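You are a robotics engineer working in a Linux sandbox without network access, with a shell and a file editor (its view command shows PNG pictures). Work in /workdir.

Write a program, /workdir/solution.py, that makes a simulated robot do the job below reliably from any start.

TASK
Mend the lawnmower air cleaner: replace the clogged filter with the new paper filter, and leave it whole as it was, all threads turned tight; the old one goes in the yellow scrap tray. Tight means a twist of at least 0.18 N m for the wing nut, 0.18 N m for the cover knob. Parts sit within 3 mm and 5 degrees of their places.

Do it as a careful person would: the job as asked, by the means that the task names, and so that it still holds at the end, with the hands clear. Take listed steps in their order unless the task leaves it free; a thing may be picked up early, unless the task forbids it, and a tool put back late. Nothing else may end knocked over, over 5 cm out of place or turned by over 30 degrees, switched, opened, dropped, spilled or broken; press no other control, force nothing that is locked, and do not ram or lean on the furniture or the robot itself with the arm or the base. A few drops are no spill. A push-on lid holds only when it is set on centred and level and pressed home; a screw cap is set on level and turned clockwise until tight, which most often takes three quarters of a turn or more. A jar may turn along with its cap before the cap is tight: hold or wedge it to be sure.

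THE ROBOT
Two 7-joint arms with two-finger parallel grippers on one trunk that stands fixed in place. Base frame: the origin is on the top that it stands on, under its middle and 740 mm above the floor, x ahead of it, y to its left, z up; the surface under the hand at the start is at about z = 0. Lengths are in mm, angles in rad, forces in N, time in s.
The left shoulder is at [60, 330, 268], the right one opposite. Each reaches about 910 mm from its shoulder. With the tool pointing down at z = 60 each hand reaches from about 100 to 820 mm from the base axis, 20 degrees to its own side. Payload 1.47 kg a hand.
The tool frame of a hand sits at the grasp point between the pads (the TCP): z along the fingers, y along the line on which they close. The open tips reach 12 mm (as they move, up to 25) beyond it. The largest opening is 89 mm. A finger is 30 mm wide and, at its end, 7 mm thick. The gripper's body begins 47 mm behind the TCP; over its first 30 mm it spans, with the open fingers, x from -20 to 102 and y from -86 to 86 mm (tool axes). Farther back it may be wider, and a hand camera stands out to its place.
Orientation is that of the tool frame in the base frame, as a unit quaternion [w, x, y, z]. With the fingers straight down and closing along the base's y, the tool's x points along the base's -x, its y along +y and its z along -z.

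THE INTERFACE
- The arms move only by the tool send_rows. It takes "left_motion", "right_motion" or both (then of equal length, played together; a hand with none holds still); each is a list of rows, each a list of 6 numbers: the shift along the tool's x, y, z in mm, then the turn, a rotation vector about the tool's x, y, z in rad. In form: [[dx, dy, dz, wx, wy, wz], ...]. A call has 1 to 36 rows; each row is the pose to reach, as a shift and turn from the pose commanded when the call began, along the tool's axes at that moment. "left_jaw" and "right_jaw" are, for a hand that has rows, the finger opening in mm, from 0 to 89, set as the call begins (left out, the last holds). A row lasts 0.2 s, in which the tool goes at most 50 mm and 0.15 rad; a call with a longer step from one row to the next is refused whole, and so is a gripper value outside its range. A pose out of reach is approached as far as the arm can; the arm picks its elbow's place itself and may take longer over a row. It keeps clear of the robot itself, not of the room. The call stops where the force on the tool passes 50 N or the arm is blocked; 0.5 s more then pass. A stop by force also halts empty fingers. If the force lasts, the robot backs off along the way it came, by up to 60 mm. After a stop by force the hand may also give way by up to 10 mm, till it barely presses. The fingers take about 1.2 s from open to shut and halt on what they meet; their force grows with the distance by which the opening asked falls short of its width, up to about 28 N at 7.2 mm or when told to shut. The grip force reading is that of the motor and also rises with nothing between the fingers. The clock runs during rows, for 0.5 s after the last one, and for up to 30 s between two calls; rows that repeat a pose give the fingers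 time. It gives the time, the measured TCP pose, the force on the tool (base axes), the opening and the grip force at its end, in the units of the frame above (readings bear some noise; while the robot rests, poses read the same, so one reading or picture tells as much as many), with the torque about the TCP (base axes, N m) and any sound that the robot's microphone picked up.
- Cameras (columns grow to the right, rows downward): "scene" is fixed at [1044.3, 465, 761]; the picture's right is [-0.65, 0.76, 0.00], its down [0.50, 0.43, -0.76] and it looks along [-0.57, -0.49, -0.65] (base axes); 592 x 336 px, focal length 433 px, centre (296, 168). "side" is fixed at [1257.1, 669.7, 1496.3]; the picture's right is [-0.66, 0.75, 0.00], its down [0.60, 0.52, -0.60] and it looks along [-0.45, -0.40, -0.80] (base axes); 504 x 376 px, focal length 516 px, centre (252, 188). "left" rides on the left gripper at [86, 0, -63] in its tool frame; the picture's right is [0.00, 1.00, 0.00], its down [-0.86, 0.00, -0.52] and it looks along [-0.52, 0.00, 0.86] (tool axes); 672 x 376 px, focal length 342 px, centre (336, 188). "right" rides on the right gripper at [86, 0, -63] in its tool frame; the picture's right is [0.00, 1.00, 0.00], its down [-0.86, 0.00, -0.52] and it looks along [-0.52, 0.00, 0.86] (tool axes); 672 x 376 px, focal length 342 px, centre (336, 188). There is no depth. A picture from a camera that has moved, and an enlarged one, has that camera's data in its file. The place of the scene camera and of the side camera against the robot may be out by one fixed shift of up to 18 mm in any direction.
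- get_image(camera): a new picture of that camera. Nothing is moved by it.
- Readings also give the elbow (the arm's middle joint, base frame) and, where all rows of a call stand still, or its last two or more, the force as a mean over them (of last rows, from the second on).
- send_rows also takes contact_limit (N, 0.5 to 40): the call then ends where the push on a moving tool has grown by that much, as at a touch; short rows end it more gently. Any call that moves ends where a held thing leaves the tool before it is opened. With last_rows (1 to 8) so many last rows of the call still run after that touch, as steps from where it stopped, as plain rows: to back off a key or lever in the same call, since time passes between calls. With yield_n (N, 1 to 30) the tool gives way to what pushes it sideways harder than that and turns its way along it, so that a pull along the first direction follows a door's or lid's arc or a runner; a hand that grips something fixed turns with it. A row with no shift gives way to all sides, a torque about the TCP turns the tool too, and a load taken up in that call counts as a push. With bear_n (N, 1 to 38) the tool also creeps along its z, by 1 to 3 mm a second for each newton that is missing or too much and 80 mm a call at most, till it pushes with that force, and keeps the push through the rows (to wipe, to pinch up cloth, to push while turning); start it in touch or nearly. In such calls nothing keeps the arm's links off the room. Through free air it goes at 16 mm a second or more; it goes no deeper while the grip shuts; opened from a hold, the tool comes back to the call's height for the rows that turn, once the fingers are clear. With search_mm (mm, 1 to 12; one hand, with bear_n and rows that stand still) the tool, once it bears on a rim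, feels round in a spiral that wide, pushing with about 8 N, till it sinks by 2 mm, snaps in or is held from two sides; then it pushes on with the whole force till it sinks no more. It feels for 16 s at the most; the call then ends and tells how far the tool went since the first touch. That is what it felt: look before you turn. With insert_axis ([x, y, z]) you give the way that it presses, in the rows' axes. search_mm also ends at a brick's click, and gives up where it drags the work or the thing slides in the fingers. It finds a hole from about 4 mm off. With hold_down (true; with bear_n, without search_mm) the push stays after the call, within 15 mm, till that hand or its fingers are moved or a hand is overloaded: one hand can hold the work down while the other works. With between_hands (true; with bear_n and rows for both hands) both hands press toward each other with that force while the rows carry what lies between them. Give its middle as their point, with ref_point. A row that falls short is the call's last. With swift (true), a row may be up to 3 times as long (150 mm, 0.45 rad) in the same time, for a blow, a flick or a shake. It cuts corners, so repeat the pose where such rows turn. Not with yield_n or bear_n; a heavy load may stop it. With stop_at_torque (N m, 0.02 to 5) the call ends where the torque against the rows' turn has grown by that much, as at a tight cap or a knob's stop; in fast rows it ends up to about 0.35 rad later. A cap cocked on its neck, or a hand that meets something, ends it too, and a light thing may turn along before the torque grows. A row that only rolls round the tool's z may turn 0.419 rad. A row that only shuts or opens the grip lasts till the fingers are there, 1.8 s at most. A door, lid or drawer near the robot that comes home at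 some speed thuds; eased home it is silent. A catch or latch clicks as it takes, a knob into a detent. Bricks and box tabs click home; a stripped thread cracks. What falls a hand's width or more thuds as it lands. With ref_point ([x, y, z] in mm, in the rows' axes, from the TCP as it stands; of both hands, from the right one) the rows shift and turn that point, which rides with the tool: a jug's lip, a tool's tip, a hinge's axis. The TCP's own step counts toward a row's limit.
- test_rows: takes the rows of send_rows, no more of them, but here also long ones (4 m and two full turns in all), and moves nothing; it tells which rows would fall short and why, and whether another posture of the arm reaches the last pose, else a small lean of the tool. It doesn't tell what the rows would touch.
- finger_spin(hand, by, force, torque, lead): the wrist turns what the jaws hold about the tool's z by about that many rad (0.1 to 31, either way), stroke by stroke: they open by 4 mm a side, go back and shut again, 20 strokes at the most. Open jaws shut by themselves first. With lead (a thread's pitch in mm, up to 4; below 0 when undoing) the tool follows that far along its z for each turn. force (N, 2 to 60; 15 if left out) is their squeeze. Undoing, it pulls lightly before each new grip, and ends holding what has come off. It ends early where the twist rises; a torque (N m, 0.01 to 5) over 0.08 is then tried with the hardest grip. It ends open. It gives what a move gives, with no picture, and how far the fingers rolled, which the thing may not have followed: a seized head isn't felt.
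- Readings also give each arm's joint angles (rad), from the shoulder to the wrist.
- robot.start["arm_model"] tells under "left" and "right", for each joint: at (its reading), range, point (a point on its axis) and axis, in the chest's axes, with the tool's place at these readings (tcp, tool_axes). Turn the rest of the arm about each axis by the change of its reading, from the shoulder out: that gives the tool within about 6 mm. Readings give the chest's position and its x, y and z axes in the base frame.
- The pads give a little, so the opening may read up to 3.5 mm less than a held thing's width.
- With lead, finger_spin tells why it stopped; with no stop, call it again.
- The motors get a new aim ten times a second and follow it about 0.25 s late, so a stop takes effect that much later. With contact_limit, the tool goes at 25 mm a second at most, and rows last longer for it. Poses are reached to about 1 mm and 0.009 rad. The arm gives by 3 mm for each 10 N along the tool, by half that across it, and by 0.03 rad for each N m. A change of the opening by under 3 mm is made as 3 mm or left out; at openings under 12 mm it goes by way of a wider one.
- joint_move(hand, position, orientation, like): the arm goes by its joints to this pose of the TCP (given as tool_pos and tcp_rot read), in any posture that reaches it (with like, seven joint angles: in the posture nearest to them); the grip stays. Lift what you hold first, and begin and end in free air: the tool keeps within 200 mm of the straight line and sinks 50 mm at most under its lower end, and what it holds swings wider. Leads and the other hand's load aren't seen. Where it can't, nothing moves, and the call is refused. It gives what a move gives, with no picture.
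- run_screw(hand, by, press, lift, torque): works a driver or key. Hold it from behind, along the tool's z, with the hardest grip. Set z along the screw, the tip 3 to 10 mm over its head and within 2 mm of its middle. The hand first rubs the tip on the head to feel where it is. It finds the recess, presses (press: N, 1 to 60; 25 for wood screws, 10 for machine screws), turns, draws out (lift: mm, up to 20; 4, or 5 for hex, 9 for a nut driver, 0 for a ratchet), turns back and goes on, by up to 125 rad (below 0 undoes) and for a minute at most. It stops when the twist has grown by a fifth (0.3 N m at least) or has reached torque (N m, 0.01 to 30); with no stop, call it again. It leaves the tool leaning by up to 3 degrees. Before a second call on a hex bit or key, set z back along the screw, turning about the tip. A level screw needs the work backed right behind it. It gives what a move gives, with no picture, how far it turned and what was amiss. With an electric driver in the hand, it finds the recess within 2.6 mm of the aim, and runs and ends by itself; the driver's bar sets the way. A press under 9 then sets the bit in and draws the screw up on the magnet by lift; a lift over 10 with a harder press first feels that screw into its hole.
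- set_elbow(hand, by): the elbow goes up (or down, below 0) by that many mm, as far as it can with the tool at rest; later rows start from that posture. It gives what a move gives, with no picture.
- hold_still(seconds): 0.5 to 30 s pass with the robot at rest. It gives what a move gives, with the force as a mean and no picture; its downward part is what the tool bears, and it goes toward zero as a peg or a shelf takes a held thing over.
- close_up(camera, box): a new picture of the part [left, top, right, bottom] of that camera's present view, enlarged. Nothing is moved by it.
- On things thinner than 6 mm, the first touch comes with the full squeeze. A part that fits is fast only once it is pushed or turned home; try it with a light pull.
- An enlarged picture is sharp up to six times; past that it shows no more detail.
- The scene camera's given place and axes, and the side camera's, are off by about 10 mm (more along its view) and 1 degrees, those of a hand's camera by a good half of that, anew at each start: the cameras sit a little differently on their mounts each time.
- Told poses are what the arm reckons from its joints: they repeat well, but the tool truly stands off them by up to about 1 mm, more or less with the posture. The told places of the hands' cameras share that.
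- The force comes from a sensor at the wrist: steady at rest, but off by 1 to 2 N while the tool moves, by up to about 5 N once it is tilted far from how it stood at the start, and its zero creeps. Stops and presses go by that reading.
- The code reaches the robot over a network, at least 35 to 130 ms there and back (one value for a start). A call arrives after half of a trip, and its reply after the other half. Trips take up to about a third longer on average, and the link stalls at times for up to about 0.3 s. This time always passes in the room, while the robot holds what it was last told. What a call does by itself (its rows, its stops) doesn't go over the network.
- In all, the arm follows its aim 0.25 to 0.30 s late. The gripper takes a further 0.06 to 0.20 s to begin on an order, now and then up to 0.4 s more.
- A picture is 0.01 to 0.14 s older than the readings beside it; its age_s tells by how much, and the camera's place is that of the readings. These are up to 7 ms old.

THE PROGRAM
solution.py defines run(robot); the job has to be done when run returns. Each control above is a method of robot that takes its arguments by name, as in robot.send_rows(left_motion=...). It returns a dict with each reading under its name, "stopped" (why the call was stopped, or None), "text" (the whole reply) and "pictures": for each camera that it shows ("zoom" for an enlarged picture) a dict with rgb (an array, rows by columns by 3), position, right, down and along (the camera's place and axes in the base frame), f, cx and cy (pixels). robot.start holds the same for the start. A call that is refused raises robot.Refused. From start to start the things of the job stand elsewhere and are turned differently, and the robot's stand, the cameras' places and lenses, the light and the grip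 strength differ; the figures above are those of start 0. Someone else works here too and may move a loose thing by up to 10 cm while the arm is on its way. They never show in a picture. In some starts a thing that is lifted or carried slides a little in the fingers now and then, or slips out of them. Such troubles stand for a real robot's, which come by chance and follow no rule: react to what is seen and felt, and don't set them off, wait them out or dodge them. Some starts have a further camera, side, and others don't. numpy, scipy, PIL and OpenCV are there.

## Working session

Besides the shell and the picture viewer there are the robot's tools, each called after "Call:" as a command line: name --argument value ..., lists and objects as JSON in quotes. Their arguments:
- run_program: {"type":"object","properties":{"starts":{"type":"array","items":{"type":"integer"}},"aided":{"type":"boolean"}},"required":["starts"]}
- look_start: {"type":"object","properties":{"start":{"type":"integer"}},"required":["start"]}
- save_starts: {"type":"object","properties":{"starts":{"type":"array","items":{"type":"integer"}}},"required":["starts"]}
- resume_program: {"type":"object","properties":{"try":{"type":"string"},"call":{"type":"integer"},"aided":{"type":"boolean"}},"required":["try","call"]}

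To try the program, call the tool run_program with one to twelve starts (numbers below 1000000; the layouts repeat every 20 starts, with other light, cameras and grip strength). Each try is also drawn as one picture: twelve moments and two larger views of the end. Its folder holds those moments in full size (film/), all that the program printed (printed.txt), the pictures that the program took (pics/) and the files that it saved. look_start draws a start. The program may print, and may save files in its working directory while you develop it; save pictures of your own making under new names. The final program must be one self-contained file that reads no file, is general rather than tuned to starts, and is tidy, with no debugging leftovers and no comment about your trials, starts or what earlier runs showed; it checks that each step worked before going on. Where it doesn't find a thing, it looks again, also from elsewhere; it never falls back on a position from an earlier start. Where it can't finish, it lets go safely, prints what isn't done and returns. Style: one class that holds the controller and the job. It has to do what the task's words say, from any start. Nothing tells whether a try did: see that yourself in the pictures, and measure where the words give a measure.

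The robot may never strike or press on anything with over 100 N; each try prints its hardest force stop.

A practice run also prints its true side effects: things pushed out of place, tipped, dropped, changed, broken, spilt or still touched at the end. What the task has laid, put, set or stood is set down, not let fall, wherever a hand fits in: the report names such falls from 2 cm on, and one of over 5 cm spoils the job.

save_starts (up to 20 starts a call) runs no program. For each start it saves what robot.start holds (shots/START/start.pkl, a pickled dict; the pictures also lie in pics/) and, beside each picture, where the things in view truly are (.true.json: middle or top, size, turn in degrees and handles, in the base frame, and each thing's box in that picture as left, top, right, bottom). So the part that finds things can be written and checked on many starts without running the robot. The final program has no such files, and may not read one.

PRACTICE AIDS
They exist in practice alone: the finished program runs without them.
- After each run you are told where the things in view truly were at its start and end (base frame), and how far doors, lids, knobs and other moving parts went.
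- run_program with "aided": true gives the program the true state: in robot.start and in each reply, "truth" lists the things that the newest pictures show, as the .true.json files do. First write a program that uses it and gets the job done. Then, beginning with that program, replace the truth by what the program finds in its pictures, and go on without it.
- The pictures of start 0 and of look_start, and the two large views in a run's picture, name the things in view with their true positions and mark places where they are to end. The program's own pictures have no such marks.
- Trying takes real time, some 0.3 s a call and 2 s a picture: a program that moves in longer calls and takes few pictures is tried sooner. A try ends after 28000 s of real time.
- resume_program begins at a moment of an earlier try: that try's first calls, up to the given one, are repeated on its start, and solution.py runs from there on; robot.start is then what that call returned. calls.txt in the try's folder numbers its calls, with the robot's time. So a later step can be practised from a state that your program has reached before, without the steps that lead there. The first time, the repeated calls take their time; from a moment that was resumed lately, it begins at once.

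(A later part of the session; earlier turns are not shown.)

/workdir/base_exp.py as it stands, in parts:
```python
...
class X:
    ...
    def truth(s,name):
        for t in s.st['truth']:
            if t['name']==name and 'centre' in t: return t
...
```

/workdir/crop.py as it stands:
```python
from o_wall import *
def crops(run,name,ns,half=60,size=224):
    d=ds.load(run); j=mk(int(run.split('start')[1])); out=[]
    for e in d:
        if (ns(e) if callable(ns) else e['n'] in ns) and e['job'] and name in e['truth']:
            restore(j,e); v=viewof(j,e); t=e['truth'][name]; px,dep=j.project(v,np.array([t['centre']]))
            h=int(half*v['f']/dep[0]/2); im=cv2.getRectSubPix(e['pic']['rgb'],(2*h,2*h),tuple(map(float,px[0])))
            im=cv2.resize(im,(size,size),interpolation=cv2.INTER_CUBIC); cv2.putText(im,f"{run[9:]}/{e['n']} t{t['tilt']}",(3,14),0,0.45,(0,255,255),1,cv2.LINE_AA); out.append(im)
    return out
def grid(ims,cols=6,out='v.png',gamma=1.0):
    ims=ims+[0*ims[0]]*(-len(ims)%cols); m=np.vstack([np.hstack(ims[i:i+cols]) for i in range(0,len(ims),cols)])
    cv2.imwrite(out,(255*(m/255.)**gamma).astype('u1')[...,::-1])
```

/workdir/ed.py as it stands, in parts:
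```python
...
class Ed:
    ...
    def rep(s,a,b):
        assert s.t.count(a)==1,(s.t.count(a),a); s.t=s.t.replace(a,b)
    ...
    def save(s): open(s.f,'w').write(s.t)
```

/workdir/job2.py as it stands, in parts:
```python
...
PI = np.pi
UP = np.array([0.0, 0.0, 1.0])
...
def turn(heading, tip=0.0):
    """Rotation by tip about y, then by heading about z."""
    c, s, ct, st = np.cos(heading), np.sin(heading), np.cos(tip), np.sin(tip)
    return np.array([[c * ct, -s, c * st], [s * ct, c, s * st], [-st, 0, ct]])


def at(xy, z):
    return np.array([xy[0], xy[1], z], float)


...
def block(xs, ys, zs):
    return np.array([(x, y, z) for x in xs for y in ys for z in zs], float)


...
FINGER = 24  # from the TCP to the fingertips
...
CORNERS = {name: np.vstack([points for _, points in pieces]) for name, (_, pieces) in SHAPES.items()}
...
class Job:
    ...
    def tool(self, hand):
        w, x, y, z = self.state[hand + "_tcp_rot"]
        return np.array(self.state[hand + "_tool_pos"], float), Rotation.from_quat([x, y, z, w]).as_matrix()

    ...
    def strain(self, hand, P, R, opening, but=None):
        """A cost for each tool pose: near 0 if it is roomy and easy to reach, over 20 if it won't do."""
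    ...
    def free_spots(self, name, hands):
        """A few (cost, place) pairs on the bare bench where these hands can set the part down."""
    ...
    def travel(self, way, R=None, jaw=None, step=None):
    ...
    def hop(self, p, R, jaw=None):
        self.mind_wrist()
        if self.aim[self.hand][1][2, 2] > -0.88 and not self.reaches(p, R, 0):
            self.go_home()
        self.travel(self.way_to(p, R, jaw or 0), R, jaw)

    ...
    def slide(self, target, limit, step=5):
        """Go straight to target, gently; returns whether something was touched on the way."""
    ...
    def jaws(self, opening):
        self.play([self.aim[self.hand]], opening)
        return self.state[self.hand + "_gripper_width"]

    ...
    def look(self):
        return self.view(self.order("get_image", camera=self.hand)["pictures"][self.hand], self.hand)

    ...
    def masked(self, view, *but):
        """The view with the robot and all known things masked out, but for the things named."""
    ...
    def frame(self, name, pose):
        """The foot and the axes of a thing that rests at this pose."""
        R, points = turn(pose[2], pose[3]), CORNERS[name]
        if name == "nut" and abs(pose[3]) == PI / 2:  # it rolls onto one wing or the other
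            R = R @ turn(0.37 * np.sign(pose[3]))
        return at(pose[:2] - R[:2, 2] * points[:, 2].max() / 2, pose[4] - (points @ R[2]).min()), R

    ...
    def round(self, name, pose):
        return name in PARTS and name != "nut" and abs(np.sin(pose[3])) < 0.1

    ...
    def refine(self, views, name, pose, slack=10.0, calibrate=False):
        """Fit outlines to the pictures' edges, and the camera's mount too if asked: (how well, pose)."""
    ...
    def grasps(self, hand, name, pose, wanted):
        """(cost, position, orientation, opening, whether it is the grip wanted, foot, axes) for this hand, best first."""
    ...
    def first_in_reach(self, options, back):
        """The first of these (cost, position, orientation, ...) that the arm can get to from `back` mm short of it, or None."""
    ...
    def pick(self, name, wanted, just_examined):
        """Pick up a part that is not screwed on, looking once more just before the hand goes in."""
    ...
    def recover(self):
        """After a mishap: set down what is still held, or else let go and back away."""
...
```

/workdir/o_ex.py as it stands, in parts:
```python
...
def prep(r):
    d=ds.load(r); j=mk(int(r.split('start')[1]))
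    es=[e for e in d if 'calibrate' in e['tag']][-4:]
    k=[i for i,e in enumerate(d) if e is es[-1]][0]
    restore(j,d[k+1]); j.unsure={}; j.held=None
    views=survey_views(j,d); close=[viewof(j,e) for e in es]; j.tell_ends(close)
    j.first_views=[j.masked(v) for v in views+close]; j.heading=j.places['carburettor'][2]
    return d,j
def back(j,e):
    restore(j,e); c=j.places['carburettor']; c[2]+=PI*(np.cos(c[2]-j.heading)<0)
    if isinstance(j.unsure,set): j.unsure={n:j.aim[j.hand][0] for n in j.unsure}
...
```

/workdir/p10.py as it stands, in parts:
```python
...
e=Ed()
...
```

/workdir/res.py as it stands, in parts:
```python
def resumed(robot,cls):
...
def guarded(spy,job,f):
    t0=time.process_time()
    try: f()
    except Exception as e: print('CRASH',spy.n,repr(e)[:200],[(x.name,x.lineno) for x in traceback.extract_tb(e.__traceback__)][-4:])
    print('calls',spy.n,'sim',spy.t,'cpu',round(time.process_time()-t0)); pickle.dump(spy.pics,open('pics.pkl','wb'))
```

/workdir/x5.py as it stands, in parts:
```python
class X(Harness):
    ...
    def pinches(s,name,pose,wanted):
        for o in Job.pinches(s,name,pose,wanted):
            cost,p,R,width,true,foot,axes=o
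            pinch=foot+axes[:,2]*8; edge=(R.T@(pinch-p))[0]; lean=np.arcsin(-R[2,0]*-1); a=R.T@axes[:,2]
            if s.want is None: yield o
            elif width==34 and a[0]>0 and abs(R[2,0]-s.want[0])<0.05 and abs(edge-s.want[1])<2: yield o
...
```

```bash
cd /workdir && cat dbg2.py har.py res.py mkres.py x5.py tr.sh ed.py
```

```text
import pickle, traceback, time
NAMES={'knob':'cover knob','cover':'air filter cover','nut':'wing nut','old filter':'clogged filter','new filter':'paper filter','carburettor':'mower carburettor','tray':'yellow scrap tray','leaflet':'leaflet'}
SKIP=('play','order','run','<module>','_run_module_as_main','_run_code','attempt','f','wrapped')
QUIET=False
class Spy:
    def __init__(s,robot):
        s.r=robot; s.start=robot.start; s.Refused=robot.Refused; s.truth={}; s.n=0; s.f=open('trace.txt','w'); s.job=None; s.pics=[]; s.last={}; s.t=0
        s.take(robot.start)
        for k,p in robot.start['pictures'].items(): s.keep('start '+k,p,robot.start)
    def keep(s,tag,p,state):
        q=dict(p); q['rgb']=cv2.imencode('.png',p['rgb'])[1]; j=s.job
        s.pics.append(dict(tag=tag,n=s.n,pic=q,truth=dict(s.truth),now=list(s.now),held=j and j.held,hand=j and j.hand,state={k:v for k,v in state.items() if k not in ('pictures','truth','text')},
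             job=j and {k:pickle.loads(pickle.dumps(getattr(j,k))) for k in ('mount','main','hand','stack','places','unsure','held','grip','aim','wall')}))
    def take(s,r):
        s.now={}
        for t in r.get('truth') or []:
            for k,v in NAMES.items():
                if t['name']==v and ('centre' in t or k not in s.now):
                    s.now[k]=s.truth[k]=t
    def __getattr__(s,name):
        def f(**k):
            j=s.job; h=j.hand
            fr=[x.name for x in traceback.extract_stack()[:-1] if x.name not in SKIP][-4:]
            try: r=getattr(s.r,name)(**k)
            except s.Refused as e:
                print('REFUSED',name,'/'.join(fr),e,file=s.f,flush=True); raise
            s.n+=1; s.t=r.get('time',s.t); s.take(r)
            if name in ('get_image','close_up'):
                for c,p in r['pictures'].items(): s.keep('/'.join(fr),p,{**j.state,**r})
            if h+'_tool_pos' in r:
                p=np.array(r[h+'_tool_pos']); w,x,y,z=r[h+'_tcp_rot']; R=Rotation.from_quat([x,y,z,w]).as_matrix()
                inh=''
                if j.held in s.now:
                    t=s.now[j.held]; inh=f" in-hand {np.round(R.T@(np.array(t['centre'])-p),0)} tilt {t['tilt']} yaw {t['yaw']}"
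                    q=R.T@(np.array(t['centre'])-p); old=s.last.get('inhand')
                    if old and old[0]==j.held and name=='send_rows' and j.held not in j.stack and abs(q-old[1]).max()>2.2 and not QUIET: print('   SLID',j.held,np.round(old[1]),np.round(q),'w',r[h+'_gripper_width'],'call',s.n,r['time'],'/'.join(fr))
                    s.last['inhand']=(j.held,q)
                elif not j.held: s.last['inhand']=None
                print(s.n,r.get('time'),name,h[0],'/'.join(fr),p,'lean',round(float(np.arccos(np.clip(-R[2,2],-1,1))),2),'q',np.round(r[h+'_joint angles'][4:],1),'elb',np.round(r[h+'_elbow']),'F',r[h+'_wrist_force'],'Tz',r[h+'_ft_torque'][2],'w',r[h+'_gripper_width'],j.held,inh,(r['stopped'] or '')[:150],[l for l in r['text'].split('\n') if not l.startswith(('time','left_','right_','chest','left j','right j','stopped','hardest','stops so'))] or '',file=s.f,flush=True)
            else: print(s.n,name,'/'.join(fr),r.get('text','')[:200],file=s.f,flush=True)
            for k_,t in s.now.items():
                c=np.array(t.get('centre',t.get('top')))
                if k_ in s.last and k_!=j.held and np.linalg.norm((c-s.last[k_])[:2])>4 and k_!=getattr(s,'was',None): QUIET or print('   MOVED',k_,s.last[k_],'->',c,t.get('tilt'),'call',s.n,'/'.join(fr)); print('   MOVED',k_,s.last[k_],c,file=s.f)
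                s.last[k_]=c
            s.was=j.held
            return r
        return f
class Watched(Job):
    def note(s,what,x):
        if isinstance(x,list):
            t=s.robot.truth.get({'calibration':'carburettor','nut on stud':'nut'}.get(what,what))
            c=np.array(t.get('centre',t.get('top')))[:2] if t else np.zeros(2)
            x=' | '.join(f"{a:.2f} {b:.2f} d{np.round(p[:2]-c,1)} h{np.degrees(p[2]):.0f}/{t and t['yaw']} tip{p[3]:.1f} z{p[4]:.0f}" for a,b,p in x)
        print('   NOTE',what,x,file=s.robot.f,flush=True)
    def attempt(s,step,*a):
        print('STEP',step.__name__,a,file=s.robot.f,flush=True)
        def wrapped(*b):
            try: return step(*b)
            except (RuntimeError,s.robot.Refused) as e:
                print('  at call',s.robot.n,'/'.join(x.name for x in traceback.extract_tb(e.__traceback__) if x.name not in SKIP),end=' '); print('TROUBLE',e,file=s.robot.f,flush=True); raise
        return Job.attempt(s,wrapped,*a)
    def recover(s):
        try: return Job.recover(s)
        except (RuntimeError,s.robot.Refused) as e:
            print('  at call',s.robot.n,'/'.join(x.name for x in traceback.extract_tb(e.__traceback__) if x.name not in SKIP),end=' '); print('TROUBLE',e,file=s.robot.f,flush=True); raise
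def run(robot):
    spy=Spy(robot); job=Watched(spy); spy.job=job; t0=time.process_time()
    try: job.run()
    except Exception as e:
        print('CRASH',spy.n,repr(e)[:200],[(x.name,x.lineno) for x in traceback.extract_tb(e.__traceback__)])
    print('main',job.main,'calls',spy.n,'sim',spy.t,'cpu',round(time.process_time()-t0))
    pickle.dump(spy.pics,open('pics.pkl','wb'))


PLAN=[('knob',1),('cover',2),('nut',3),('new filter',1)]
CAP=800
class Harness(Watched):
    def order(s,c,**k):
        if s.robot.n>CAP: raise KeyError('cap')
        return Watched.order(s,c,**k)
    def examine(s,name):
        Watched.examine(s,name); t=s.robot.truth[name]; p=s.places.get(name)
        if p is None: print(f" [stud {t['centre']}]",end=''); return
        d=np.linalg.norm(p[:2]-t['centre'][:2]); ok=abs(abs(np.degrees(p[3]))-t['tilt'])<15 and d<4
        print(f" {t['tilt']}"+('' if ok else f"(!est {np.degrees(p[3]):.0f} d{d:.0f} call {s.robot.n})")+('' if s.hand==s.main else 'o'),end='')
    def toss(s,name,rng):
        flip=rng.random()<(0.6 if name=='knob' else 0.3)
        s.fetch(name,s.main,0.6 if flip else 0.0); hand=s.hand; lean=-rng.uniform(1.5,1.7) if flip else rng.uniform(1.1,1.5); found=[]
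        for c,spot in s.free_spots(name,[hand]):
            for h in np.arange(12)*PI/6:
                found.append((spot+(0,0,rng.uniform(220,240)),turn(h)@DOWN@turn(0,lean)))
        P,R=map(np.array,zip(*found)); cost=s.strain(hand,P,R,89)+rng.uniform(0,1,len(P))+np.maximum(0,260-np.linalg.norm((P-247*R[...,2])[:,:2]-s.places['carburettor'][:2],axis=1))/20
        _,p,R=s.first_in_reach([(cost[i],P[i],R[i]) for i in np.argsort(cost)],0); s.missed=[]
        s.hop(p,R); s.held=None; s.jaws(80); s.order('hold_still',seconds=3)
        s.go_home(); q=at(p,240); s.hop(q,s.axes(hand,q,0.0))
        s.doubt(name)
    def erect(s,name):
        s.fetch(name,s.main); s.look(); t=s.robot.truth[name]; p,R=s.tool(s.hand)
        print(' => tilt',t['tilt'],np.round(R.T@(t['centre']-p))[:2],'call',s.robot.n)
    def run(s):
        rng=np.random.default_rng(int(abs(s.state['right_tool_pos'][0]*10)))
        s.attempt(s.survey)
        for name,n in PLAN:
            s.attempt(s.remove,name)
            for k in range(n):
                print(name,end=':')
                if s.held: s.attempt(s.park,name)
                s.attempt(s.toss,name,rng); s.attempt(s.erect,name)
            if s.held: s.attempt(s.park,name)
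    def park(s,name):
        if s.held: s.set_down(s.free_spots(name,[s.main]))
Watched_=Watched
def run(robot):
    spy=Spy(robot); job=Harness(spy); spy.job=job; t0=time.process_time()
    try: job.run()
    except Exception as e:
        print('CRASH',spy.n,repr(e)[:200],[(x.name,x.lineno) for x in traceback.extract_tb(e.__traceback__)][-4:])
    print('main',job.main,'calls',spy.n,'sim',spy.t,'cpu',round(time.process_time()-t0))
    pickle.dump(spy.pics,open('pics.pkl','wb'))
QUIET=True

def resumed(robot,cls):
    start,S,truth=pickle.load(open('/workdir/res.pkl','rb'))
    class R:
        Refused=robot.Refused
        def __getattr__(s,k): return getattr(robot,k)
    r=R(); r.start={**start,**robot.start,'pictures':{}}
    spy=Spy(r); spy.truth.update(truth); job=cls(spy); spy.job=job
    for k,v in S.items(): setattr(job,k,v)
    return spy,job
def guarded(spy,job,f):
    t0=time.process_time()
    try: f()
    except Exception as e: print('CRASH',spy.n,repr(e)[:200],[(x.name,x.lineno) for x in traceback.extract_tb(e.__traceback__)][-4:])
    print('calls',spy.n,'sim',spy.t,'cpu',round(time.process_time()-t0)); pickle.dump(spy.pics,open('pics.pkl','wb'))
# mkres.py RUN N : dump the job's state at picture call N to res.pkl (for resume experiments)
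from o_ex import *
run,n=sys.argv[1],int(sys.argv[2]); d,j=prep(run); e=[e for e in d if e['n']==n][-1]; back(j,e)
fv=[dict(v,rgb=v['rgb'].astype('u1'),maps={k:m for k,m in v['maps'].items() if k in('red','grey','black','wood')}) for v in j.first_views]
S={k:getattr(j,k) for k in ('mount','main','hand','stack','places','unsure','held','grip','aim','wall')}
S.update(first_views=fv,wood=sum(j.from_above(v,v['maps']['wood'],0,BENCH) for v in fv))
start={k:v for k,v in j.robot.start.items() if k not in('pictures','truth')}; start.update(e['state'])
pickle.dump((start,S,e['truth']),open('res.pkl','wb')); print(e['tag'],j.unsure,{k:np.round(p,1) for k,p in j.places.items()})

class X(Harness):
    want=None
    def pinches(s,name,pose,wanted):
        for o in Job.pinches(s,name,pose,wanted):
            cost,p,R,width,true,foot,axes=o
            pinch=foot+axes[:,2]*8; edge=(R.T@(pinch-p))[0]; lean=np.arcsin(-R[2,0]*-1); a=R.T@axes[:,2]
            if s.want is None: yield o
            elif width==34 and a[0]>0 and abs(R[2,0]-s.want[0])<0.05 and abs(edge-s.want[1])<2: yield o
    def set_down(s,spots):
        t=s.robot.truth['nut']; p,R=s.tool(s.hand); print('  held',np.round(R.T@(t['centre']-p)),t['tilt'],end=' ')
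        Job.set_down(s,spots); print('lean',round(float(np.arccos(-s.aim[s.hand][1][2,2])),2),end=' ')
def run(robot):
    spy,j=resumed(robot,X)
    def f():
        pose=j.places['nut']=j.make_out([j.look()],'nut',j.places['nut']); print(pose)
        t=spy.truth['nut']; pose=np.array([*t['centre'][:2],np.radians(t['yaw']-90),2.29,0])
        for o in Job.pinches(j,'nut',pose,0.0):
            cost,p,R,width,true,foot,axes=o
            if width==34: print(round(cost,1),'xup',np.round(R[2,0],2),'inhand',np.round(R.T@(foot+axes[:,2]*8-p)),'axis',np.round(R.T@axes[:,2],2))
    guarded(spy,j,f)
#!/bin/bash
# tr.sh RUN from to [width]
awk -v a=$2 -v b=$3 '{if($1 ~ /^[0-9]+$/) n=$1} n>=a&&n<=b' runs/$1/trace.txt | sed -e "s/elb \[[^]]*\]//" -e "s/send_rows //" -e 's/hop\/travel/hop/' -e 's/stopped in row/row/' -e 's/  */ /g' | cut -c1-${4:-260}
import re
class Ed:
    def __init__(s,f='job2.py'): s.f=f; s.t=open(f).read()
    def rep(s,a,b):
        assert s.t.count(a)==1,(s.t.count(a),a); s.t=s.t.replace(a,b)
    def meth(s,name,body):
        m=re.search(r'    def '+name+r'\(.*?(?=\n\n    def |\n\n    # ----|\n\n\ndef )',s.t,re.S); assert m,name
        s.t=s.t[:m.start()]+body.strip('\n')+s.t[m.end():]
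    def save(s): open(s.f,'w').write(s.t)
```

```bash
cd /workdir && cat o_ex.py && ./tr.sh 034_start1 528 570 250
```

```text
from crop import *
import sys,time
def prep(r):
    d=ds.load(r); j=mk(int(r.split('start')[1]))
    es=[e for e in d if 'calibrate' in e['tag']][-4:]
    k=[i for i,e in enumerate(d) if e is es[-1]][0]
    restore(j,d[k+1]); j.unsure={}; j.held=None
    views=survey_views(j,d); close=[viewof(j,e) for e in es]; j.tell_ends(close)
    j.first_views=[j.masked(v) for v in views+close]; j.heading=j.places['carburettor'][2]
    return d,j
def back(j,e):
    restore(j,e); c=j.places['carburettor']; c[2]+=PI*(np.cos(c[2]-j.heading)<0)
    if isinstance(j.unsure,set): j.unsure={n:j.aim[j.hand][0] for n in j.unsure}
def run(r,only=None):
    d,j=prep(r); notes=[]
    j.note=lambda *a: notes.append(a)
    groups=[]
    for k,e in enumerate(d):
        if not(e['job'] and 'look_around' in e['tag']): continue
        if groups and groups[-1][0]==k-1 and len(groups[-1][1])<3 and e['n']-groups[-1][1][-1]['n']<12: groups[-1][0]=k; groups[-1][1].append(e)
        else: groups.append([k,[e]])
    done=[]
    for _,g in groups:
        name=sorted(g[0]['job']['unsure'])[0]; t=g[-1]['truth'][name]
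        if only and name not in only: continue
        views=[]
        for e in g: back(j,e); views.append(viewof(j,e))
        rough=j.places[name]; off=np.linalg.norm(rough[:2]-t['centre'][:2])
        key=(name,t['tilt'],t['yaw'],tuple(np.round(rough[:2]/20)))
        if key in done: continue
        done.append(key)
        t0=time.time(); p=j.make_out(views,name,rough); res=[n for n in notes if n[0]==name][-1][1]
        print(r,g[-1]['n'],len(g),name,f'off{off:.0f}',t['tilt'],t['yaw'],'->',None if p is None else f"{np.degrees(p[3]):.0f} {np.degrees(p[2]):.0f} {np.round(p[:2]-t['centre'][:2],1)} z{p[4]:.0f}",' | '.join(f"{a+2*b:.2f}={a:.2f} {b:.2f} t{q[3]:.1f}" for a,b,q in sorted(res,key=lambda x:-x[0]-2*x[1])[:2]),round(time.time()-t0),flush=True)
if __name__=='__main__':
    for r in sys.argv[1:]: run(r)
528 get_image examine/examine/look_around/look taken
 NOTE nut 0.37 0.20 d[-1.6 0.6] h36/125.0 tip0.0 z0 | 0.32 0.30 d[0.1 2.3] h36/125.0 tip2.3 z0 | 0.27 0.19 d[2.2 2.9] h217/125.0 tip-1.6 z0 | 0.26 0.21 d[-3.4 -0.8] h19/125.0 tip3.1 z0 | 0.26 0.18 d[2.5 2.5] h33/125.0 tip1.6 z0 | 0.23 0.17 d[-3.3 -0.
529 test_rows fetch/pick/first_in_reach/reaches every row is in reach
530 1003.5 l fetch/pick/hop [485. 66.8 70.3] lean 0.0 q [0.1 0.7 1.1] F [-0.3, -1.3, 1.7] Tz -0.01 w 53.9 None 
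531 1004.3 l erect/fetch/pick/travel [484.8 66.5 70.2] lean 0.0 q [0.1 0.7 1.1] F [-0.7, -1.2, 1.4] Tz 0.0 w 53.9 None 
532 1008.1 l erect/fetch/pick/slide [484.7 66.6 25.4] lean 0.0 q [0.1 0.6 1.1] F [-0.9, -1.1, 1.2] Tz -0.01 w 53.9 None 
533 1009.5 l fetch/pick/shut/jaws [484.6 66.7 25.4] lean 0.0 q [0.1 0.6 1.1] F [-1.1, -0.9, 1.4] Tz 0.0 w 33.9 None 
534 1010.5 l fetch/pick/lift/slide [485.4 66.7 35.1] lean 0.0 q [0.1 0.6 1.1] F [-1.1, -1.0, 1.0] Tz 0.0 w 33.9 nut in-hand [-2. 1. 19.] tilt 130 yaw 126.0 
535 test_rows fetch/set_down/first_in_reach/reaches every row is in reach
536 1013.8 l fetch/set_down/hop [502.7 36.4 47.6] lean 0.96 q [-0.6 1.2 2.3] F [-0.4, -1.0, 0.7] Tz 0.02 w 33.9 nut in-hand [-2. -0. 19.] tilt 76 yaw 150.0 
537 1017.7 l erect/fetch/set_down/slide [502.6 37. 26.4] lean 0.96 q [-0.6 1.1 2.3] F [-0.7, -0.8, 1.1] Tz 0.0 w 33.9 nut in-hand [-2. 0. 19.] tilt 76 yaw 150.0 row 16 (left hand): the force on the tool changed by as much as was asked; the commanded 
538 1018.6 l erect/fetch/set_down/jaws [502.6 37. 26.3] lean 0.96 q [-0.6 1.1 2.3] F [-0.5, -0.8, 0.5] Tz 0.0 w 47.9 nut in-hand [-4. 0. 30.] tilt 131 yaw 150.0 
539 1020.3 l erect/fetch/set_down/travel [471.7 -16. 72.8] lean 0.96 q [-0.5 1.3 2.3] F [0.0, -0.7, 0.0] Tz 0.03 w 47.9 None 
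540 test_rows examine/look_around/first_in_reach/reaches every row is in reach
541 test_rows examine/look_around/hop/reaches every row is in reach
542 1023.7 l examine/look_around/hop [527.6 59.7 119.9] lean 0.0 q [0.1 0.9 1. ] F [-1.1, -1.1, 0.4] Tz 0.0 w 88.5 None 
543 get_image examine/examine/look_around/look taken
544 test_rows examine/look_around/first_in_reach/reaches every row is in reach
545 1029.4 l examine/look_around/hop [492.9 40.8 120.4] lean 0.0 q [-0.1 0.9 -2. ] F [-0.9, -1.0, 1.1] Tz 0.0 w 88.5 None 
546 get_image examine/examine/look_around/look taken
547 test_rows examine/look_around/first_in_reach/reaches every row is in reach
548 1032.8 l examine/look_around/hop [519.8 32.9 120.2] lean 0.0 q [ 0. 0.9 -0.5] F [-1.2, -0.9, 1.0] Tz -0.01 w 88.5 None 
549 get_image examine/examine/look_around/look taken
 NOTE nut 0.46 0.21 d[-1.7 -1.9] h71/150.0 tip0.0 z0 | 0.40 0.28 d[-0.6 1.1] h60/150.0 tip2.3 z0 | 0.38 0.20 d[-1.6 1.3] h59/150.0 tip3.1 z0 | 0.35 0.17 d[0. 1.5] h47/150.0 tip1.6 z0 | 0.35 0.17 d[0.1 1.2] h46/150.0 tip1.6 z0 | 0.35 0.16 d[-3.1 -2. ]
550 test_rows fetch/pick/first_in_reach/reaches every row is in reach
551 1042.3 l fetch/pick/hop [514.2 58. 70.1] lean 0.0 q [0.2 0.8 1.5] F [-0.7, -1.1, 1.4] Tz -0.01 w 54.2 None 
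552 1043.1 l erect/fetch/pick/travel [513.3 57.7 69.9] lean 0.0 q [0.2 0.8 1.5] F [-0.6, -1.1, 1.2] Tz -0.01 w 54.2 None 
553 1046.7 l erect/fetch/pick/slide [514. 57.7 25. ] lean 0.0 q [0.2 0.7 1.4] F [-1.2, -1.4, 1.1] Tz 0.0 w 54.2 None 
554 1048.7 l fetch/pick/shut/jaws [513.9 57.7 25.1] lean 0.0 q [0.2 0.7 1.4] F [-1.1, -1.3, 1.3] Tz -0.01 w 33.9 None 
555 1049.7 l fetch/pick/lift/slide [513.4 58.1 35. ] lean 0.0 q [0.2 0.7 1.4] F [-0.6, -1.1, 0.6] Tz -0.01 w 33.9 nut in-hand [-1. 0. 19.] tilt 131 yaw 150.0 
556 test_rows fetch/set_down/first_in_reach/reaches every row is in reach
557 1052.8 l fetch/set_down/hop [502.6 37. 46.5] lean 0.95 q [-0.5 1.1 2.2] F [-0.3, -1.0, 0.2] Tz 0.01 w 33.9 nut in-hand [-1. -0. 19.] tilt 76 yaw 150.0 
558 1056.6 l erect/fetch/set_down/slide [502.5 36.7 26.6] lean 0.95 q [-0.5 1.1 2.2] F [-0.6, -0.6, 1.1] Tz -0.01 w 33.9 nut in-hand [-1. 0. 18.] tilt 76 yaw 150.0 row 16 (left hand): the force on the tool changed by as much as was asked; the command
559 1057.8 l erect/fetch/set_down/jaws [502.5 36.7 26.5] lean 0.95 q [-0.5 1.1 2.2] F [-0.7, -0.7, 0.6] Tz -0.03 w 47.9 nut in-hand [-2. -0. 33.] tilt 131 yaw 151.0 
560 1059.4 l erect/fetch/set_down/travel [471.9 -16. 73.3] lean 0.95 q [-0.4 1.3 2.2] F [-0.6, -0.9, 0.9] Tz -0.01 w 47.9 None 
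561 test_rows examine/look_around/first_in_reach/reaches every row is in reach
562 test_rows examine/look_around/hop/reaches every row is in reach
563 1062.9 l examine/look_around/hop [526.6 59.8 119.9] lean 0.01 q [0.2 0.9 0.9] F [-1.1, -1.1, 1.3] Tz -0.01 w 88.9 None 
564 get_image examine/examine/look_around/look taken
565 test_rows examine/look_around/first_in_reach/reaches every row is in reach
566 1068.7 l examine/look_around/hop [493. 40.2 120.2] lean 0.0 q [-0. 0.9 -2. ] F [-0.7, -1.1, 1.2] Tz 0.0 w 88.9 None 
567 get_image examine/examine/look_around/look taken
568 test_rows examine/look_around/first_in_reach/reaches every row is in reach
569 1072.0 l examine/look_around/hop [519.5 33.5 119.9] lean 0.0 q [ 0. 0.9 -0.5] F [-0.9, -0.6, 1.2] Tz -0.01 w 88.9 None 
570 get_image examine/examine/look_around/look taken
 NOTE nut 0.47 0.23 d[-1.5 -2.4] h70/151.0 tip0.0 z0 | 0.41 0.29 d[-0. 0.5] h58/151.0 tip2.3 z0 | 0.38 0.22 d[-2.8 -2.4] h76/151.0 tip3.1 z0 | 0.36 0.19 d[0.7 0.5] h49/151.0 tip1.6 z0 | 0.35 0.18 d[-0.1 -3.9] h84/151.0 tip-1.6 z0 | 0.35 0.16 d[-4.4 -
```

```bash
cd /workdir && cat > t_pin.py <<'E'
from o_ex import *
d,j=prep('034_start1'); e=[e for e in d if e['n']==528][-1]; back(j,e)
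for name,tip in (('nut',2.29),('nut',PI/2),('nut',PI),('knob',PI),('knob',PI/2)):
    pose=np.array([485,66,0.6,tip,0]); foot,axes=j.frame(name,pose); print(name,tip,'foot',foot.round(1),'pinch z',(foot+axes[:,2]*8)[2].round(1))
    seen=set(); out=[]
    for cost,p,R,width,true,foot,axes in j.pinches(name,pose,0.0):
        a=R.T@axes[:,2]; c=R.T@(foot+axes[:,2]*8-p)
        key=(round(cost,1),width,round(R[2,0],2),round(c[0]))
        if key in seen: continue
        seen.add(key); out.append((round(cost,1),width,'xup',round(R[2,0],2),'inhand',np.round(c),'tilt in hand',round(np.degrees(np.arctan2(a[0],-a[2])))))
    for o in sorted(out,key=lambda o:o[0])[:8]: print('  ',*o)
E
python t_pin.py
```

```text
nut 2.29 foot [480.7  63.   10.7] pinch z 5.5
   11.8 34 xup -0.0 inhand [ 0.  0. 20.] tilt in hand 131
   12.2 34 xup -0.3 inhand [10.  0. 21.] tilt in hand 114
   12.2 32 xup -0.52 inhand [11.  0. 21.] tilt in hand 101
   12.7 32 xup -0.0 inhand [ 1.  0. 20.] tilt in hand 132
   13.2 32 xup -0.3 inhand [11.  0. 21.] tilt in hand 115
   13.3 34 xup -0.0 inhand [10. -0. 20.] tilt in hand 131
   13.3 34 xup -0.0 inhand [-10.   0.  20.] tilt in hand 131
   14.0 34 xup -0.0 inhand [ 0.  0. 20.] tilt in hand -131
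nut 1.5707963267948966 foot [479.2  62.    8.1] pinch z 8.1
   6.9 34 xup 0.81 inhand [-10.  -0.  19.] tilt in hand -36
   6.9 34 xup -0.52 inhand [10.  0. 19.] tilt in hand 58
   7.2 34 xup -0.3 inhand [-0. -0. 21.] tilt in hand 73
   7.4 34 xup -0.0 inhand [ 0.  0. 17.] tilt in hand 90
   7.8 34 xup -0.3 inhand [10. -0. 18.] tilt in hand 73
   7.9 32 xup 0.81 inhand [-11.   0.  18.] tilt in hand -36
   7.9 32 xup -0.52 inhand [11. -0. 18.] tilt in hand 58
   8.2 32 xup -0.3 inhand [ 1. -0. 21.] tilt in hand 73
nut 3.141592653589793 foot [485.  66.  14.] pinch z 6.0
   14.5 15.6 xup -0.52 inhand [11.  0. 21.] tilt in hand 148
   14.9 15.6 xup 0.81 inhand [-11.   0.  22.] tilt in hand -126
   15.1 15.6 xup -0.0 inhand [ 0.  0. 19.] tilt in hand 180
   15.3 34 xup -0.52 inhand [10. -0. 21.] tilt in hand 148
   15.5 15.6 xup -0.3 inhand [10. -0. 20.] tilt in hand 163
   15.9 34 xup -0.0 inhand [ 0.  0. 19.] tilt in hand 180
   16.0 32 xup -0.52 inhand [11. -0. 21.] tilt in hand 148
   16.3 34 xup -0.3 inhand [10. -0. 21.] tilt in hand 163
knob 3.141592653589793 foot [485.  66.  19.] pinch z 11.0
   13.6 33.5 xup -0.52 inhand [ 9. -0. 16.] tilt in hand 148
   13.6 33.5 xup 0.81 inhand [-9.  0. 16.] tilt in hand -126
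   14.1 33.5 xup -0.3 inhand [-0. -0. 19.] tilt in hand 163
   14.5 33.5 xup -0.0 inhand [ 0.  0. 14.] tilt in hand 180
   14.7 33.5 xup -0.3 inhand [10. -0. 15.] tilt in hand 163
   15.5 33.5 xup 0.56 inhand [-9.  0. 16.] tilt in hand -146
   16.0 33.5 xup -0.0 inhand [10. -0. 14.] tilt in hand 180
   16.0 33.5 xup -0.0 inhand [-10.   0.  14.] tilt in hand 180
knob 1.5707963267948966 foot [477.2  60.6  16.6] pinch z 16.6
   4.0 33.5 xup -0.52 inhand [-1. -0. 16.] tilt in hand 58
   4.8 33.5 xup 0.81 inhand [ 1.  0. 20.] tilt in hand -36
   5.1 33.5 xup -0.3 inhand [-1. -0. 13.] tilt in hand 73
   5.5 33.5 xup 0.81 inhand [-9.  0. 13.] tilt in hand -36
   5.5 33.5 xup -0.52 inhand [ 9. -0. 13.] tilt in hand 58
   5.8 33.5 xup 0.56 inhand [ 1.  0. 16.] tilt in hand -56
   6.1 33.5 xup 0.8 inhand [-9.  0. 17.] tilt in hand -36
   6.2 33.5 xup -0.51 inhand [ 9. -0. 17.] tilt in hand 58
```

```bash
cd /workdir && cat > x5.py <<'E'

class X(Harness):
    want=None
    def pinches(s,name,pose,wanted):
        lean,edge,side=s.want
        foot,axes=s.frame(name,pose); opts=[]
        for y in (axes[:,1],-axes[:,1]):
            R=turn(np.arctan2(-y[0],y[1]))@turn(0,PI+lean); x_up,_,z_up=R[2]; across,_,along=axes[:,2]@R
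            pinch=foot+axes[:,2]*8
            depth=min(12,(pinch[2]-1.2-15*abs(x_up)-edge*x_up)/-z_up)
            opts.append((np.arctan2(across,-along),(0,pinch-R@(edge,0,FINGER-depth),R,34,False,foot,axes)))
        opts.sort(key=lambda o:o[0]*side)
        yield opts[-1][1]
    def put(s,lean,rng):
        name=s.held; foot,axes=s.grip; hull=foot+CORNERS[name]@axes.T; found=[]
        outline=np.vstack([hull,block((-15,15),[0],[25])])
        for R in (turn(h,PI+lean) for h in np.arange(24)*PI/12):
            reach=at(R@(foot+axes[:,2]*7),(outline@R[2]).min())
            found+=[(spot-reach,R,extra,spot) for extra,spot in s.free_spots(name,[s.hand])]
        P,R,extra,places=map(np.array,zip(*found)); cost=s.strain(s.hand,P,R,50,name)+extra+rng.uniform(0,0.5,len(P))
        _,p,R,spot=s.first_in_reach([(cost[i],P[i],R[i],places[i]) for i in np.argsort(cost)],20)
        s.hop(p+20*UP,R); s.slide(p-14*UP,3,1.5); t=s.robot.truth[name]
        print(f" at {t['tilt']} z {t['centre'][2]}",end='')
        s.jaws(50); s.held=None; s.travel([s.aim[s.hand][0]+3*UP-75*R[:,2]],step=25)
        s.hop(at(spot,130),s.axes(s.hand,spot,0.0)); s.look(); t=s.robot.truth[name]; print(' ->',t['tilt'],'call',s.robot.n)
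    def pose(s):
        t=s.robot.truth['nut']; s.unsure={'nut':np.array(t['centre'])}; tip=np.radians(t['tilt'])
        tips=[0] if tip<0.3 else [PI/2,-PI/2] if tip<1.9 else [2.29] if tip<2.7 else [PI]
        s.places['nut']=np.array([*t['centre'][:2],0,0,0]); views=[s.masked(s.look(),'nut')]
        res=[s.refine(views,'nut',np.array([*t['centre'][:2],np.radians(t['yaw']-90)+a,tip,0]),1.0) for tip in tips for a in (0,PI)]
        s.places['nut']=max(res,key=lambda r:r[0])[1]; s.unsure={}
        return t['tilt']
    def move(s,want,lean,rng):
        s.want=want; print(want,lean,end=':')
        s.pick('nut',0.0,True); t=s.robot.truth['nut']; p,R=s.tool(s.hand); print('held',np.round(R.T@(t['centre']-p)),t['tilt'],'w',s.width,end='')
        s.put(lean,rng)
def run(robot):
    spy,j=resumed(robot,X); rng=np.random.default_rng(1)
    trials=[((-0.3,10,1),1.05),((-0.55,10,1),1.05),((0,-10,1),0.72),((-0.45,11,1),1.05)]*3
    def f():
        j.look()
        while trials and spy.n<700:
            try:
                tilt=j.pose()
                if 110<tilt<150: j.move(*trials.pop(0),rng)
                elif tilt<30: print('   back',end=' '); j.move((-0.55,10,1),1.05,rng) if False else j.move((0.6,-10,1),-0.62,rng)
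                elif tilt<110: print('   back',end=' '); j.move((0,0,1),-0.55,rng)
                else: print('   back',end=' '); j.move((0,0,1),0.8,rng)
            except RuntimeError as e:
                print(' TROUBLE',e); j.held=None; j.recover(); p=j.aim[j.hand][0]; j.hop(at(p,130),j.axes(j.hand,p,0.0)); j.look()
    guarded(spy,j,f)
E
cat job2.py dbg2.py har.py res.py x5.py > solution.py; python -c "import solution"
```

```text
(no output)
```

Call:
resume_program --try "034_start1" --call 528 --aided true

```text
start 1: the program ran to its end; ended at 1024 s after 17 calls; force stops 0; side effects: none; picture: runs/035_start1/film.png
truly, at the start (base frame, mm): mower carburettor middle [357.0, 60.0, 84.0], turned -88.0 degrees; paper filter middle [386.0, -177.0, 26.0], turned -145.0 degrees; air filter cover middle [357.0, 60.0, 113.0], turned -88.0 degrees; cover knob middle [357.0, 60.0, 163.0], turned -88.0 degrees; yellow scrap tray top [458.0, 270.0, 4.0], turned -90.0 degrees
truly, at the end (base frame, mm): mower carburettor middle [357.0, 60.0, 84.0], turned -88.0 degrees; paper filter middle [335.0, -252.0, 26.0], turned -146.0 degrees; air filter cover middle [199.0, -71.0, 41.0], turned -109.0 degrees; wing nut middle [502.0, 38.0, 7.0], turned 145.0 degrees; cover knob middle [163.0, 71.0, 10.0], turned 16.0 degrees; clogged filter middle [357.0, 60.0, 104.0], turned -88.0 degrees; yellow scrap tray top [458.0, 270.0, 4.0], turned -90.0 degrees; leaflet middle [698.0, 137.0, 133.0], turned -87.0 degrees; yellow scrap tray middle [458.0, 270.0, 18.0], turned -90.0 degrees; pliers middle [148.0, 250.0, 8.0], turned -92.0 degrees
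(-0.3, 10, 1) 1.05:held [ 8.  1. 20.] 131 w 33.9 at 53 z 22.0 -> 0 call 16
   back (0.6, -10, 1) -0.62:CRASH 17 UFuncTypeError(<ufunc 'subtract'>, 'same_kind', dtype('float64'), dtype('int64'), 2) [('f', 1473), ('move', 1462), ('pick', 1011), ('grasps', 971)]
calls 17 sim 1024.0 cpu 3
```

```bash
cd /workdir && sed -i 's/(np.arctan2(across,-along),(0,pinch/(np.arctan2(across,-along),(0.0,pinch/; s/trials=\[.*/trials=[((-0.3,10,1),1.05),((-0.55,10,1),1.05),((-0.3,10,1),0.95),((0,-10,1),0.72)]*3/' x5.py && cat job2.py dbg2.py har.py res.py x5.py > solution.py; python -c "import solution"
```

```text
(no output)
```

Call:
resume_program --try "034_start1" --call 528 --aided true

```text
start 1: the program ran to its end; ended at 1600 s after 326 calls; force stops 0; side effects: none; picture: runs/036_start1/film.png
truly, at the start (base frame, mm): mower carburettor middle [357.0, 60.0, 84.0], turned -88.0 degrees; paper filter middle [386.0, -177.0, 26.0], turned -145.0 degrees; air filter cover middle [357.0, 60.0, 113.0], turned -88.0 degrees; cover knob middle [357.0, 60.0, 163.0], turned -88.0 degrees; yellow scrap tray top [458.0, 270.0, 4.0], turned -90.0 degrees
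truly, at the end (base frame, mm): mower carburettor middle [357.0, 60.0, 84.0], turned -88.0 degrees; paper filter middle [335.0, -252.0, 26.0], turned -146.0 degrees; air filter cover middle [199.0, -71.0, 41.0], turned -109.0 degrees; wing nut middle [507.0, 51.0, 8.0], turned 150.0 degrees; cover knob middle [163.0, 71.0, 10.0], turned 16.0 degrees; clogged filter middle [357.0, 60.0, 104.0], turned -88.0 degrees; yellow scrap tray top [458.0, 270.0, 4.0], turned -90.0 degrees; leaflet middle [698.0, 137.0, 133.0], turned -87.0 degrees; yellow scrap tray middle [458.0, 270.0, 18.0], turned -90.0 degrees; pliers middle [148.0, 250.0, 8.0], turned -92.0 degrees
(-0.3, 10, 1) 1.05:held [ 8.  0. 21.] 131 w 33.9 at 53 z 22.0 -> 0 call 16
   back (0.6, -10, 1) -0.62:held [-11.  -0.  19.] 0 w 33.9 at 70 z 19.0 -> 131 call 32
(-0.55, 10, 1) 1.05:held [10. -1. 22.] 131 w 33.9 at 39 z 22.0 -> 0 call 48
   back (0.6, -10, 1) -0.62:held [-11.  -0.  20.] 0 w 33.9 at 70 z 19.0 -> 131 call 65
(-0.3, 10, 1) 0.95:held [10. -0. 21.] 131 w 33.9 at 59 z 22.0 -> 131 call 80
(0, -10, 1) 0.72:held [-11.  -0.  19.] 131 w 33.9 at 89 z 8.0 -> 90 call 95
   back (0, 0, 1) -0.55:held [-3. -0. 18.] 90 w 33.2 at 122 z 15.0 -> 90 call 110
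   back (0, 0, 1) -0.55:held [-1.  0.  6.] 90 w 30.4 at 122 z 26.0 -> 131 call 125
(-0.3, 10, 1) 1.05:held [ 9.  0. 21.] 130 w 33.9 at 53 z 22.0 -> 0 call 140
   back (0.6, -10, 1) -0.62:held [-11.  -0.  20.] 0 w 33.9 at 70 z 20.0 -> 131 call 156
(-0.55, 10, 1) 1.05:held [ 9.  0. 22.] 130 w 33.9 at 39 z 22.0 -> 0 call 172
   back (0.6, -10, 1) -0.62:held [-10.   0.  20.] 0 w 33.9 at 70 z 18.0 -> 131 call 188
(-0.3, 10, 1) 0.95:held [11. -1. 20.] 131 w 33.9 at 59 z 22.0 -> 131 call 203
(0, -10, 1) 0.72:held [-11.  -0.  18.] 130 w 33.9 at 89 z 8.0 -> 90 call 218
   back (0, 0, 1) -0.55:held [-1. -1. 17.] 90 w 33.2 at 58 z 14.0 -> 131 call 233
(-0.3, 10, 1) 1.05:held [ 8.  0. 20.] 131 w 33.9 at 53 z 23.0 -> 0 call 248
   back (0.6, -10, 1) -0.62:held [-10.  -0.  21.] 0 w 33.9 at 70 z 18.0 -> 131 call 264
(-0.55, 10, 1) 1.05:held [ 9. -0. 22.] 131 w 33.9 at 39 z 23.0 -> 0 call 280
   back (0.6, -10, 1) -0.62:held [-11.   1.  20.] 0 w 33.9 at 70 z 19.0 -> 131 call 296
(-0.3, 10, 1) 0.95:held [11.  0. 21.] 131 w 33.9 at 59 z 23.0 -> 131 call 311
(0, -10, 1) 0.72:held [-11.  -1.  19.] 130 w 33.9 at 89 z 8.0 -> 90 call 326
calls 326 sim 1599.9 cpu 68
```

```bash
cd /workdir && cat > p14.py <<'E'
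from ed import Ed
e=Ed()
e.rep('''TIGHT = 0.32''','''TOPPLE = 0.95  # a low part that is let go more tipped than this does not fall upright
TIGHT = 0.32''')
e.rep('''                        if depth > 2:
                            cost = 4 * (not true) + 0.5 * k + 5 * left_over + 3 * abs(y_up) + 0.15 * abs(edge) + 0.3 * max(0, 8 - depth)
''','''                        if depth > 1.6:
                            cost = 4 * (not true) + 0.5 * k + 3 * abs(y_up) + 0.15 * abs(edge) + 0.3 * max(0, 8 - depth)
                            cost += 5 * left_over + 4 * (left_over > TOPPLE)
''')
e.rep('''        cost, P, R, widths, *rest = map(np.array, zip(*self.pinches(name, pose, wanted)))
''','''        cost, P, R, widths, *rest = map(np.array, zip(*self.pinches(name, pose, wanted)))
        cost += max(0, self.regrips - 2) * np.random.default_rng(self.regrips).uniform(0.5, 1.5, len(cost)) * ~rest[0]
''')
e.rep('''        self.released = {}''','''        self.regrips = 0  # how often it has been set down to get that grip; other grips are tried as this grows
        self.released = {}''')
e.rep('''        for _ in range(10):
            doubtful''','''        for self.regrips in range(10):
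            doubtful''')
e.rep('''                found += [(spot - reach, R, extra + 8 * np.arccos(min(1, R[2] @ axes[:, 2])), spot) for extra, spot in spots]
''','''                left_over = np.arccos(min(1, R[2] @ axes[:, 2]))
                found += [(spot - reach, R, extra + 8 * left_over + 4 * (left_over > TOPPLE), spot) for extra, spot in spots]
''')
e.save()
E
python p14.py && python t_pin.py | head -9; python - <<'E'
import job2,numpy as np
from crop import *
j=mk(1); j.places={'carburettor':np.array([357,60,0,0,0.])}; j.regrips=5
print([ (round(o[0],1),o[4]) for o in j.grasps('left','nut',np.array([400,200,0,0,0.]),0.0)[:4]])
E
grep -n "STEP\|TROUBLE" runs/034_start4/trace.txt | head -60; cat runs/034_start4/printed.txt
```

```text
nut 2.29 foot [480.7  63.   10.7] pinch z 5.5
   11.3 34 xup -0.52 inhand [10.  0. 22.] tilt in hand 100
   12.2 34 xup -0.3 inhand [10.  0. 21.] tilt in hand 114
   12.2 32 xup -0.52 inhand [11.  0. 21.] tilt in hand 101
   15.8 34 xup -0.0 inhand [ 0.  0. 20.] tilt in hand 131
   16.7 32 xup -0.0 inhand [ 1.  0. 20.] tilt in hand 132
   17.2 34 xup 0.56 inhand [-10.   0.  22.] tilt in hand -97
   17.2 32 xup -0.3 inhand [11.  0. 21.] tilt in hand 115
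   17.3 34 xup -0.0 inhand [10. -0. 20.] tilt in hand 131
[(np.float64(1.4), np.True_), (np.float64(2.0), np.True_), (np.float64(4.2), np.True_), (np.float64(4.8), np.True_)]
1:STEP survey ()
27:STEP remove ('knob',)
69:STEP toss ('knob', Generator(PCG64) at 0x7FBFFC367220)
210:TROUBLE the knob could not be taken properly
228:STEP erect ('knob',)
253:TROUBLE the fingers touched something on the way to the knob
324:STEP park ('knob',)
331:STEP remove ('cover',)
349:STEP toss ('cover', Generator(PCG64) at 0x7FBFFC367220)
365:STEP erect ('cover',)
393:STEP park ('cover',)
400:STEP toss ('cover', Generator(PCG64) at 0x7FBFFC367220)
417:STEP erect ('cover',)
442:TROUBLE the fingers touched something on the way to the cover
461:TROUBLE the fingers touched something on the way to the cover
526:STEP park ('cover',)
533:STEP remove ('nut',)
590:STEP toss ('nut', Generator(PCG64) at 0x7FBFFC367220)
606:STEP erect ('nut',)
802:TROUBLE no way of reaching the nut was found
810:TROUBLE a pose was out of reach
816:TROUBLE no way of reaching the nut was found
838:TROUBLE a pose was out of reach
845:TROUBLE no way of reaching the nut was found
854:TROUBLE a pose was out of reach
knob:  at call 173 toss/fetch Trouble: the knob could not be taken properly.
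 154(!est 90 d2 call 201)  at call 205 erect/fetch/pick Trouble: the fingers touched something on the way to the knob.
 155(!est 90 d2 call 218) 180 0 => tilt 0 [-1. -0.] call 269
cover: 0 => tilt 0 [-1. -0.] call 322
cover: 92  at call 357 erect/fetch/pick Trouble: the fingers touched something on the way to the cover.
 90  at call 372 erect/fetch/pick Trouble: the fingers touched something on the way to the cover.
 90 0 => tilt 0 [-1. -0.] call 422
nut: 0(!est -90 d316 call 528) 0  at call 598 erect/fetch/pick Trouble: no way of reaching the nut was found.
  at call 604 erect/fetch/pick/slide Trouble: a pose was out of reach.
  at call 609 erect/fetch/pick Trouble: no way of reaching the nut was found.
 0  at call 627 erect/fetch/pick/slide Trouble: a pose was out of reach.
  at call 633 erect/fetch/pick Trouble: no way of reaching the nut was found.
  at call 639 erect/fetch/pick/slide Trouble: a pose was out of reach.
CRASH 639 RuntimeError('a pose was out of reach') [('run', 1407), ('run', 1400), ('attempt', 1353), ('attempt', 1266)]
main left calls 639 sim 1363.6 cpu 189
```

```bash
cd /workdir && ./tr.sh 034_start4 350 378 300
```

```text
350 get_image examine/examine/look_around/look taken
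351 test_rows examine/look_around/first_in_reach/reaches every row is in reach
352 682.9 l examine/look_around/hop [450.2 118.6 160.4] lean 0.0 q [-0. 0.9 -0.6] F [0.0, 0.0, -0.7] Tz 0.05 w 88.8 None 
353 get_image examine/examine/look_around/look taken
 NOTE cover 0.42 0.29 d[-0.5 0.4] h90/2.0 tip1.6 z0 | 0.42 0.30 d[-0.5 0.4] h90/2.0 tip1.6 z0 | 0.42 0.29 d[-0.5 0.4] h90/2.0 tip1.6 z0 | 0.42 0.29 d[-0.6 0.4] h90/2.0 tip1.6 z0 | 0.32 0.11 d[ -0.9 -13.5] h269/2.0 tip1.6 z0 | 0.32 0.09 d[-4. -9.] h251/2.0 tip1.6 z0 | 0.32 0.09 d[-3.3 -8.9] h252/2.0 
354 test_rows fetch/pick/first_in_reach/reaches every row is in reach
355 690.8 l fetch/pick/hop [429.2 195.9 90.7] lean 0.36 q [0.7 0.3 1.2] F [-0.4, -0.2, -0.9] Tz 0.08 w 68.0 None 
356 691.6 l erect/fetch/pick/travel [429.1 195.7 91. ] lean 0.36 q [0.7 0.3 1.2] F [-0.5, 0.0, -0.7] Tz 0.08 w 68.0 None 
357 695.4 l erect/fetch/pick/slide [436.5 184.3 55.7] lean 0.36 q [0.9 0.3 1.1] F [-0.4, -0.4, 0.8] Tz 0.07 w 68.0 None row 15 (left hand): the force on the tool changed by as much as was asked; the commanded pose now lies on the row's line, as far along as t 
TROUBLE the fingers touched something on the way to the cover
358 696.6 l recover/recover/jaws [435.6 184.9 55.8] lean 0.36 q [0.9 0.3 1.1] F [0.3, 0.3, -0.5] Tz 0.05 w 84.0 None 
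 MOVED cover [440. 138. 39.] [436. 137. 39.]
 MOVED tray [341. 166. 18.] [335. 166. 18.]
359 699.7 l recover/recover [424.6 202.7 111.5] lean 0.36 q [0.6 0.4 1.3] F [0.0, -0.2, -0.9] Tz 0.06 w 84.0 None 
360 test_rows examine/look_around/first_in_reach/reaches every row is in reach
361 707.7 l examine/look_around/hop [420.1 126.5 160.4] lean 0.0 q [-0. 0.9 -2.1] F [0.0, -0.1, -0.9] Tz 0.04 w 88.8 None 
362 get_image examine/examine/look_around/look taken
363 test_rows examine/look_around/first_in_reach/reaches every row is in reach
364 714.5 l examine/look_around/hop [455.8 154.8 160.3] lean 0.0 q [0. 0.9 1.2] F [0.2, -0.1, -0.7] Tz 0.03 w 88.8 None 
365 get_image examine/examine/look_around/look taken
366 test_rows examine/look_around/first_in_reach/reaches every row is in reach
367 718.9 l examine/look_around/hop [450.3 117.9 159.2] lean 0.01 q [-0. 0.9 -0.5] F [-0.4, -0.2, -1.0] Tz 0.04 w 88.8 None 
368 get_image examine/examine/look_around/look taken
 NOTE cover 0.46 0.33 d[-0.8 0.3] h90/0.0 tip1.6 z0 | 0.46 0.33 d[-0.8 0.3] h90/0.0 tip1.6 z0 | 0.46 0.33 d[-0.8 0.3] h90/0.0 tip1.6 z0 | 0.46 0.33 d[-0.8 0.3] h90/0.0 tip1.6 z0 | 0.34 0.09 d[ -0.7 -13.5] h272/0.0 tip1.6 z0 | 0.34 0.09 d[ -0.8 -13.3] h270/0.0 tip1.6 z0 | 0.32 0.09 d[-4.1 -8.8] h251/
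369 test_rows fetch/pick/first_in_reach/reaches every row is in reach
370 727.0 l fetch/pick/hop [417.6 209.5 83.1] lean 0.66 q [1.5 0.4 0.3] F [0.2, 0.0, -1.1] Tz 0.05 w 68.0 None 
371 727.9 l erect/fetch/pick/travel [417.1 209.4 83.3] lean 0.66 q [1.5 0.4 0.3] F [-0.2, 0.1, -1.1] Tz 0.07 w 68.0 None 
372 730.8 l erect/fetch/pick/slide [425.5 195.9 63.7] lean 0.66 q [1.7 0.4 0.1] F [-0.8, -0.6, 0.8] Tz 0.09 w 68.0 None row 11 (left hand): the force on the tool changed by as much as was asked; the commanded pose now lies on the row's line, as far along as t 
TROUBLE the fingers touched something on the way to the cover
373 732.1 l recover/recover/jaws [424.6 196.7 63.3] lean 0.66 q [1.7 0.4 0.1] F [0.4, -0.1, -0.6] Tz 0.08 w 84.0 None 
 MOVED tray [337. 164. 18.] [331. 164. 18.]
374 735.1 l recover/recover [405. 228.3 109.9] lean 0.66 q [1.2 0.4 0.5] F [-0.1, 0.4, -1.3] Tz 0.06 w 84.0 None 
375 test_rows examine/look_around/first_in_reach/reaches every row is in reach
376 test_rows examine/look_around/hop/reaches every row is in reach
377 743.2 l examine/look_around/hop [414.5 125.6 160.5] lean 0.0 q [-0. 0.9 -2.1] F [-0.2, 0.1, -1.1] Tz 0.05 w 88.8 None 
378 get_image examine/examine/look_around/look taken
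```

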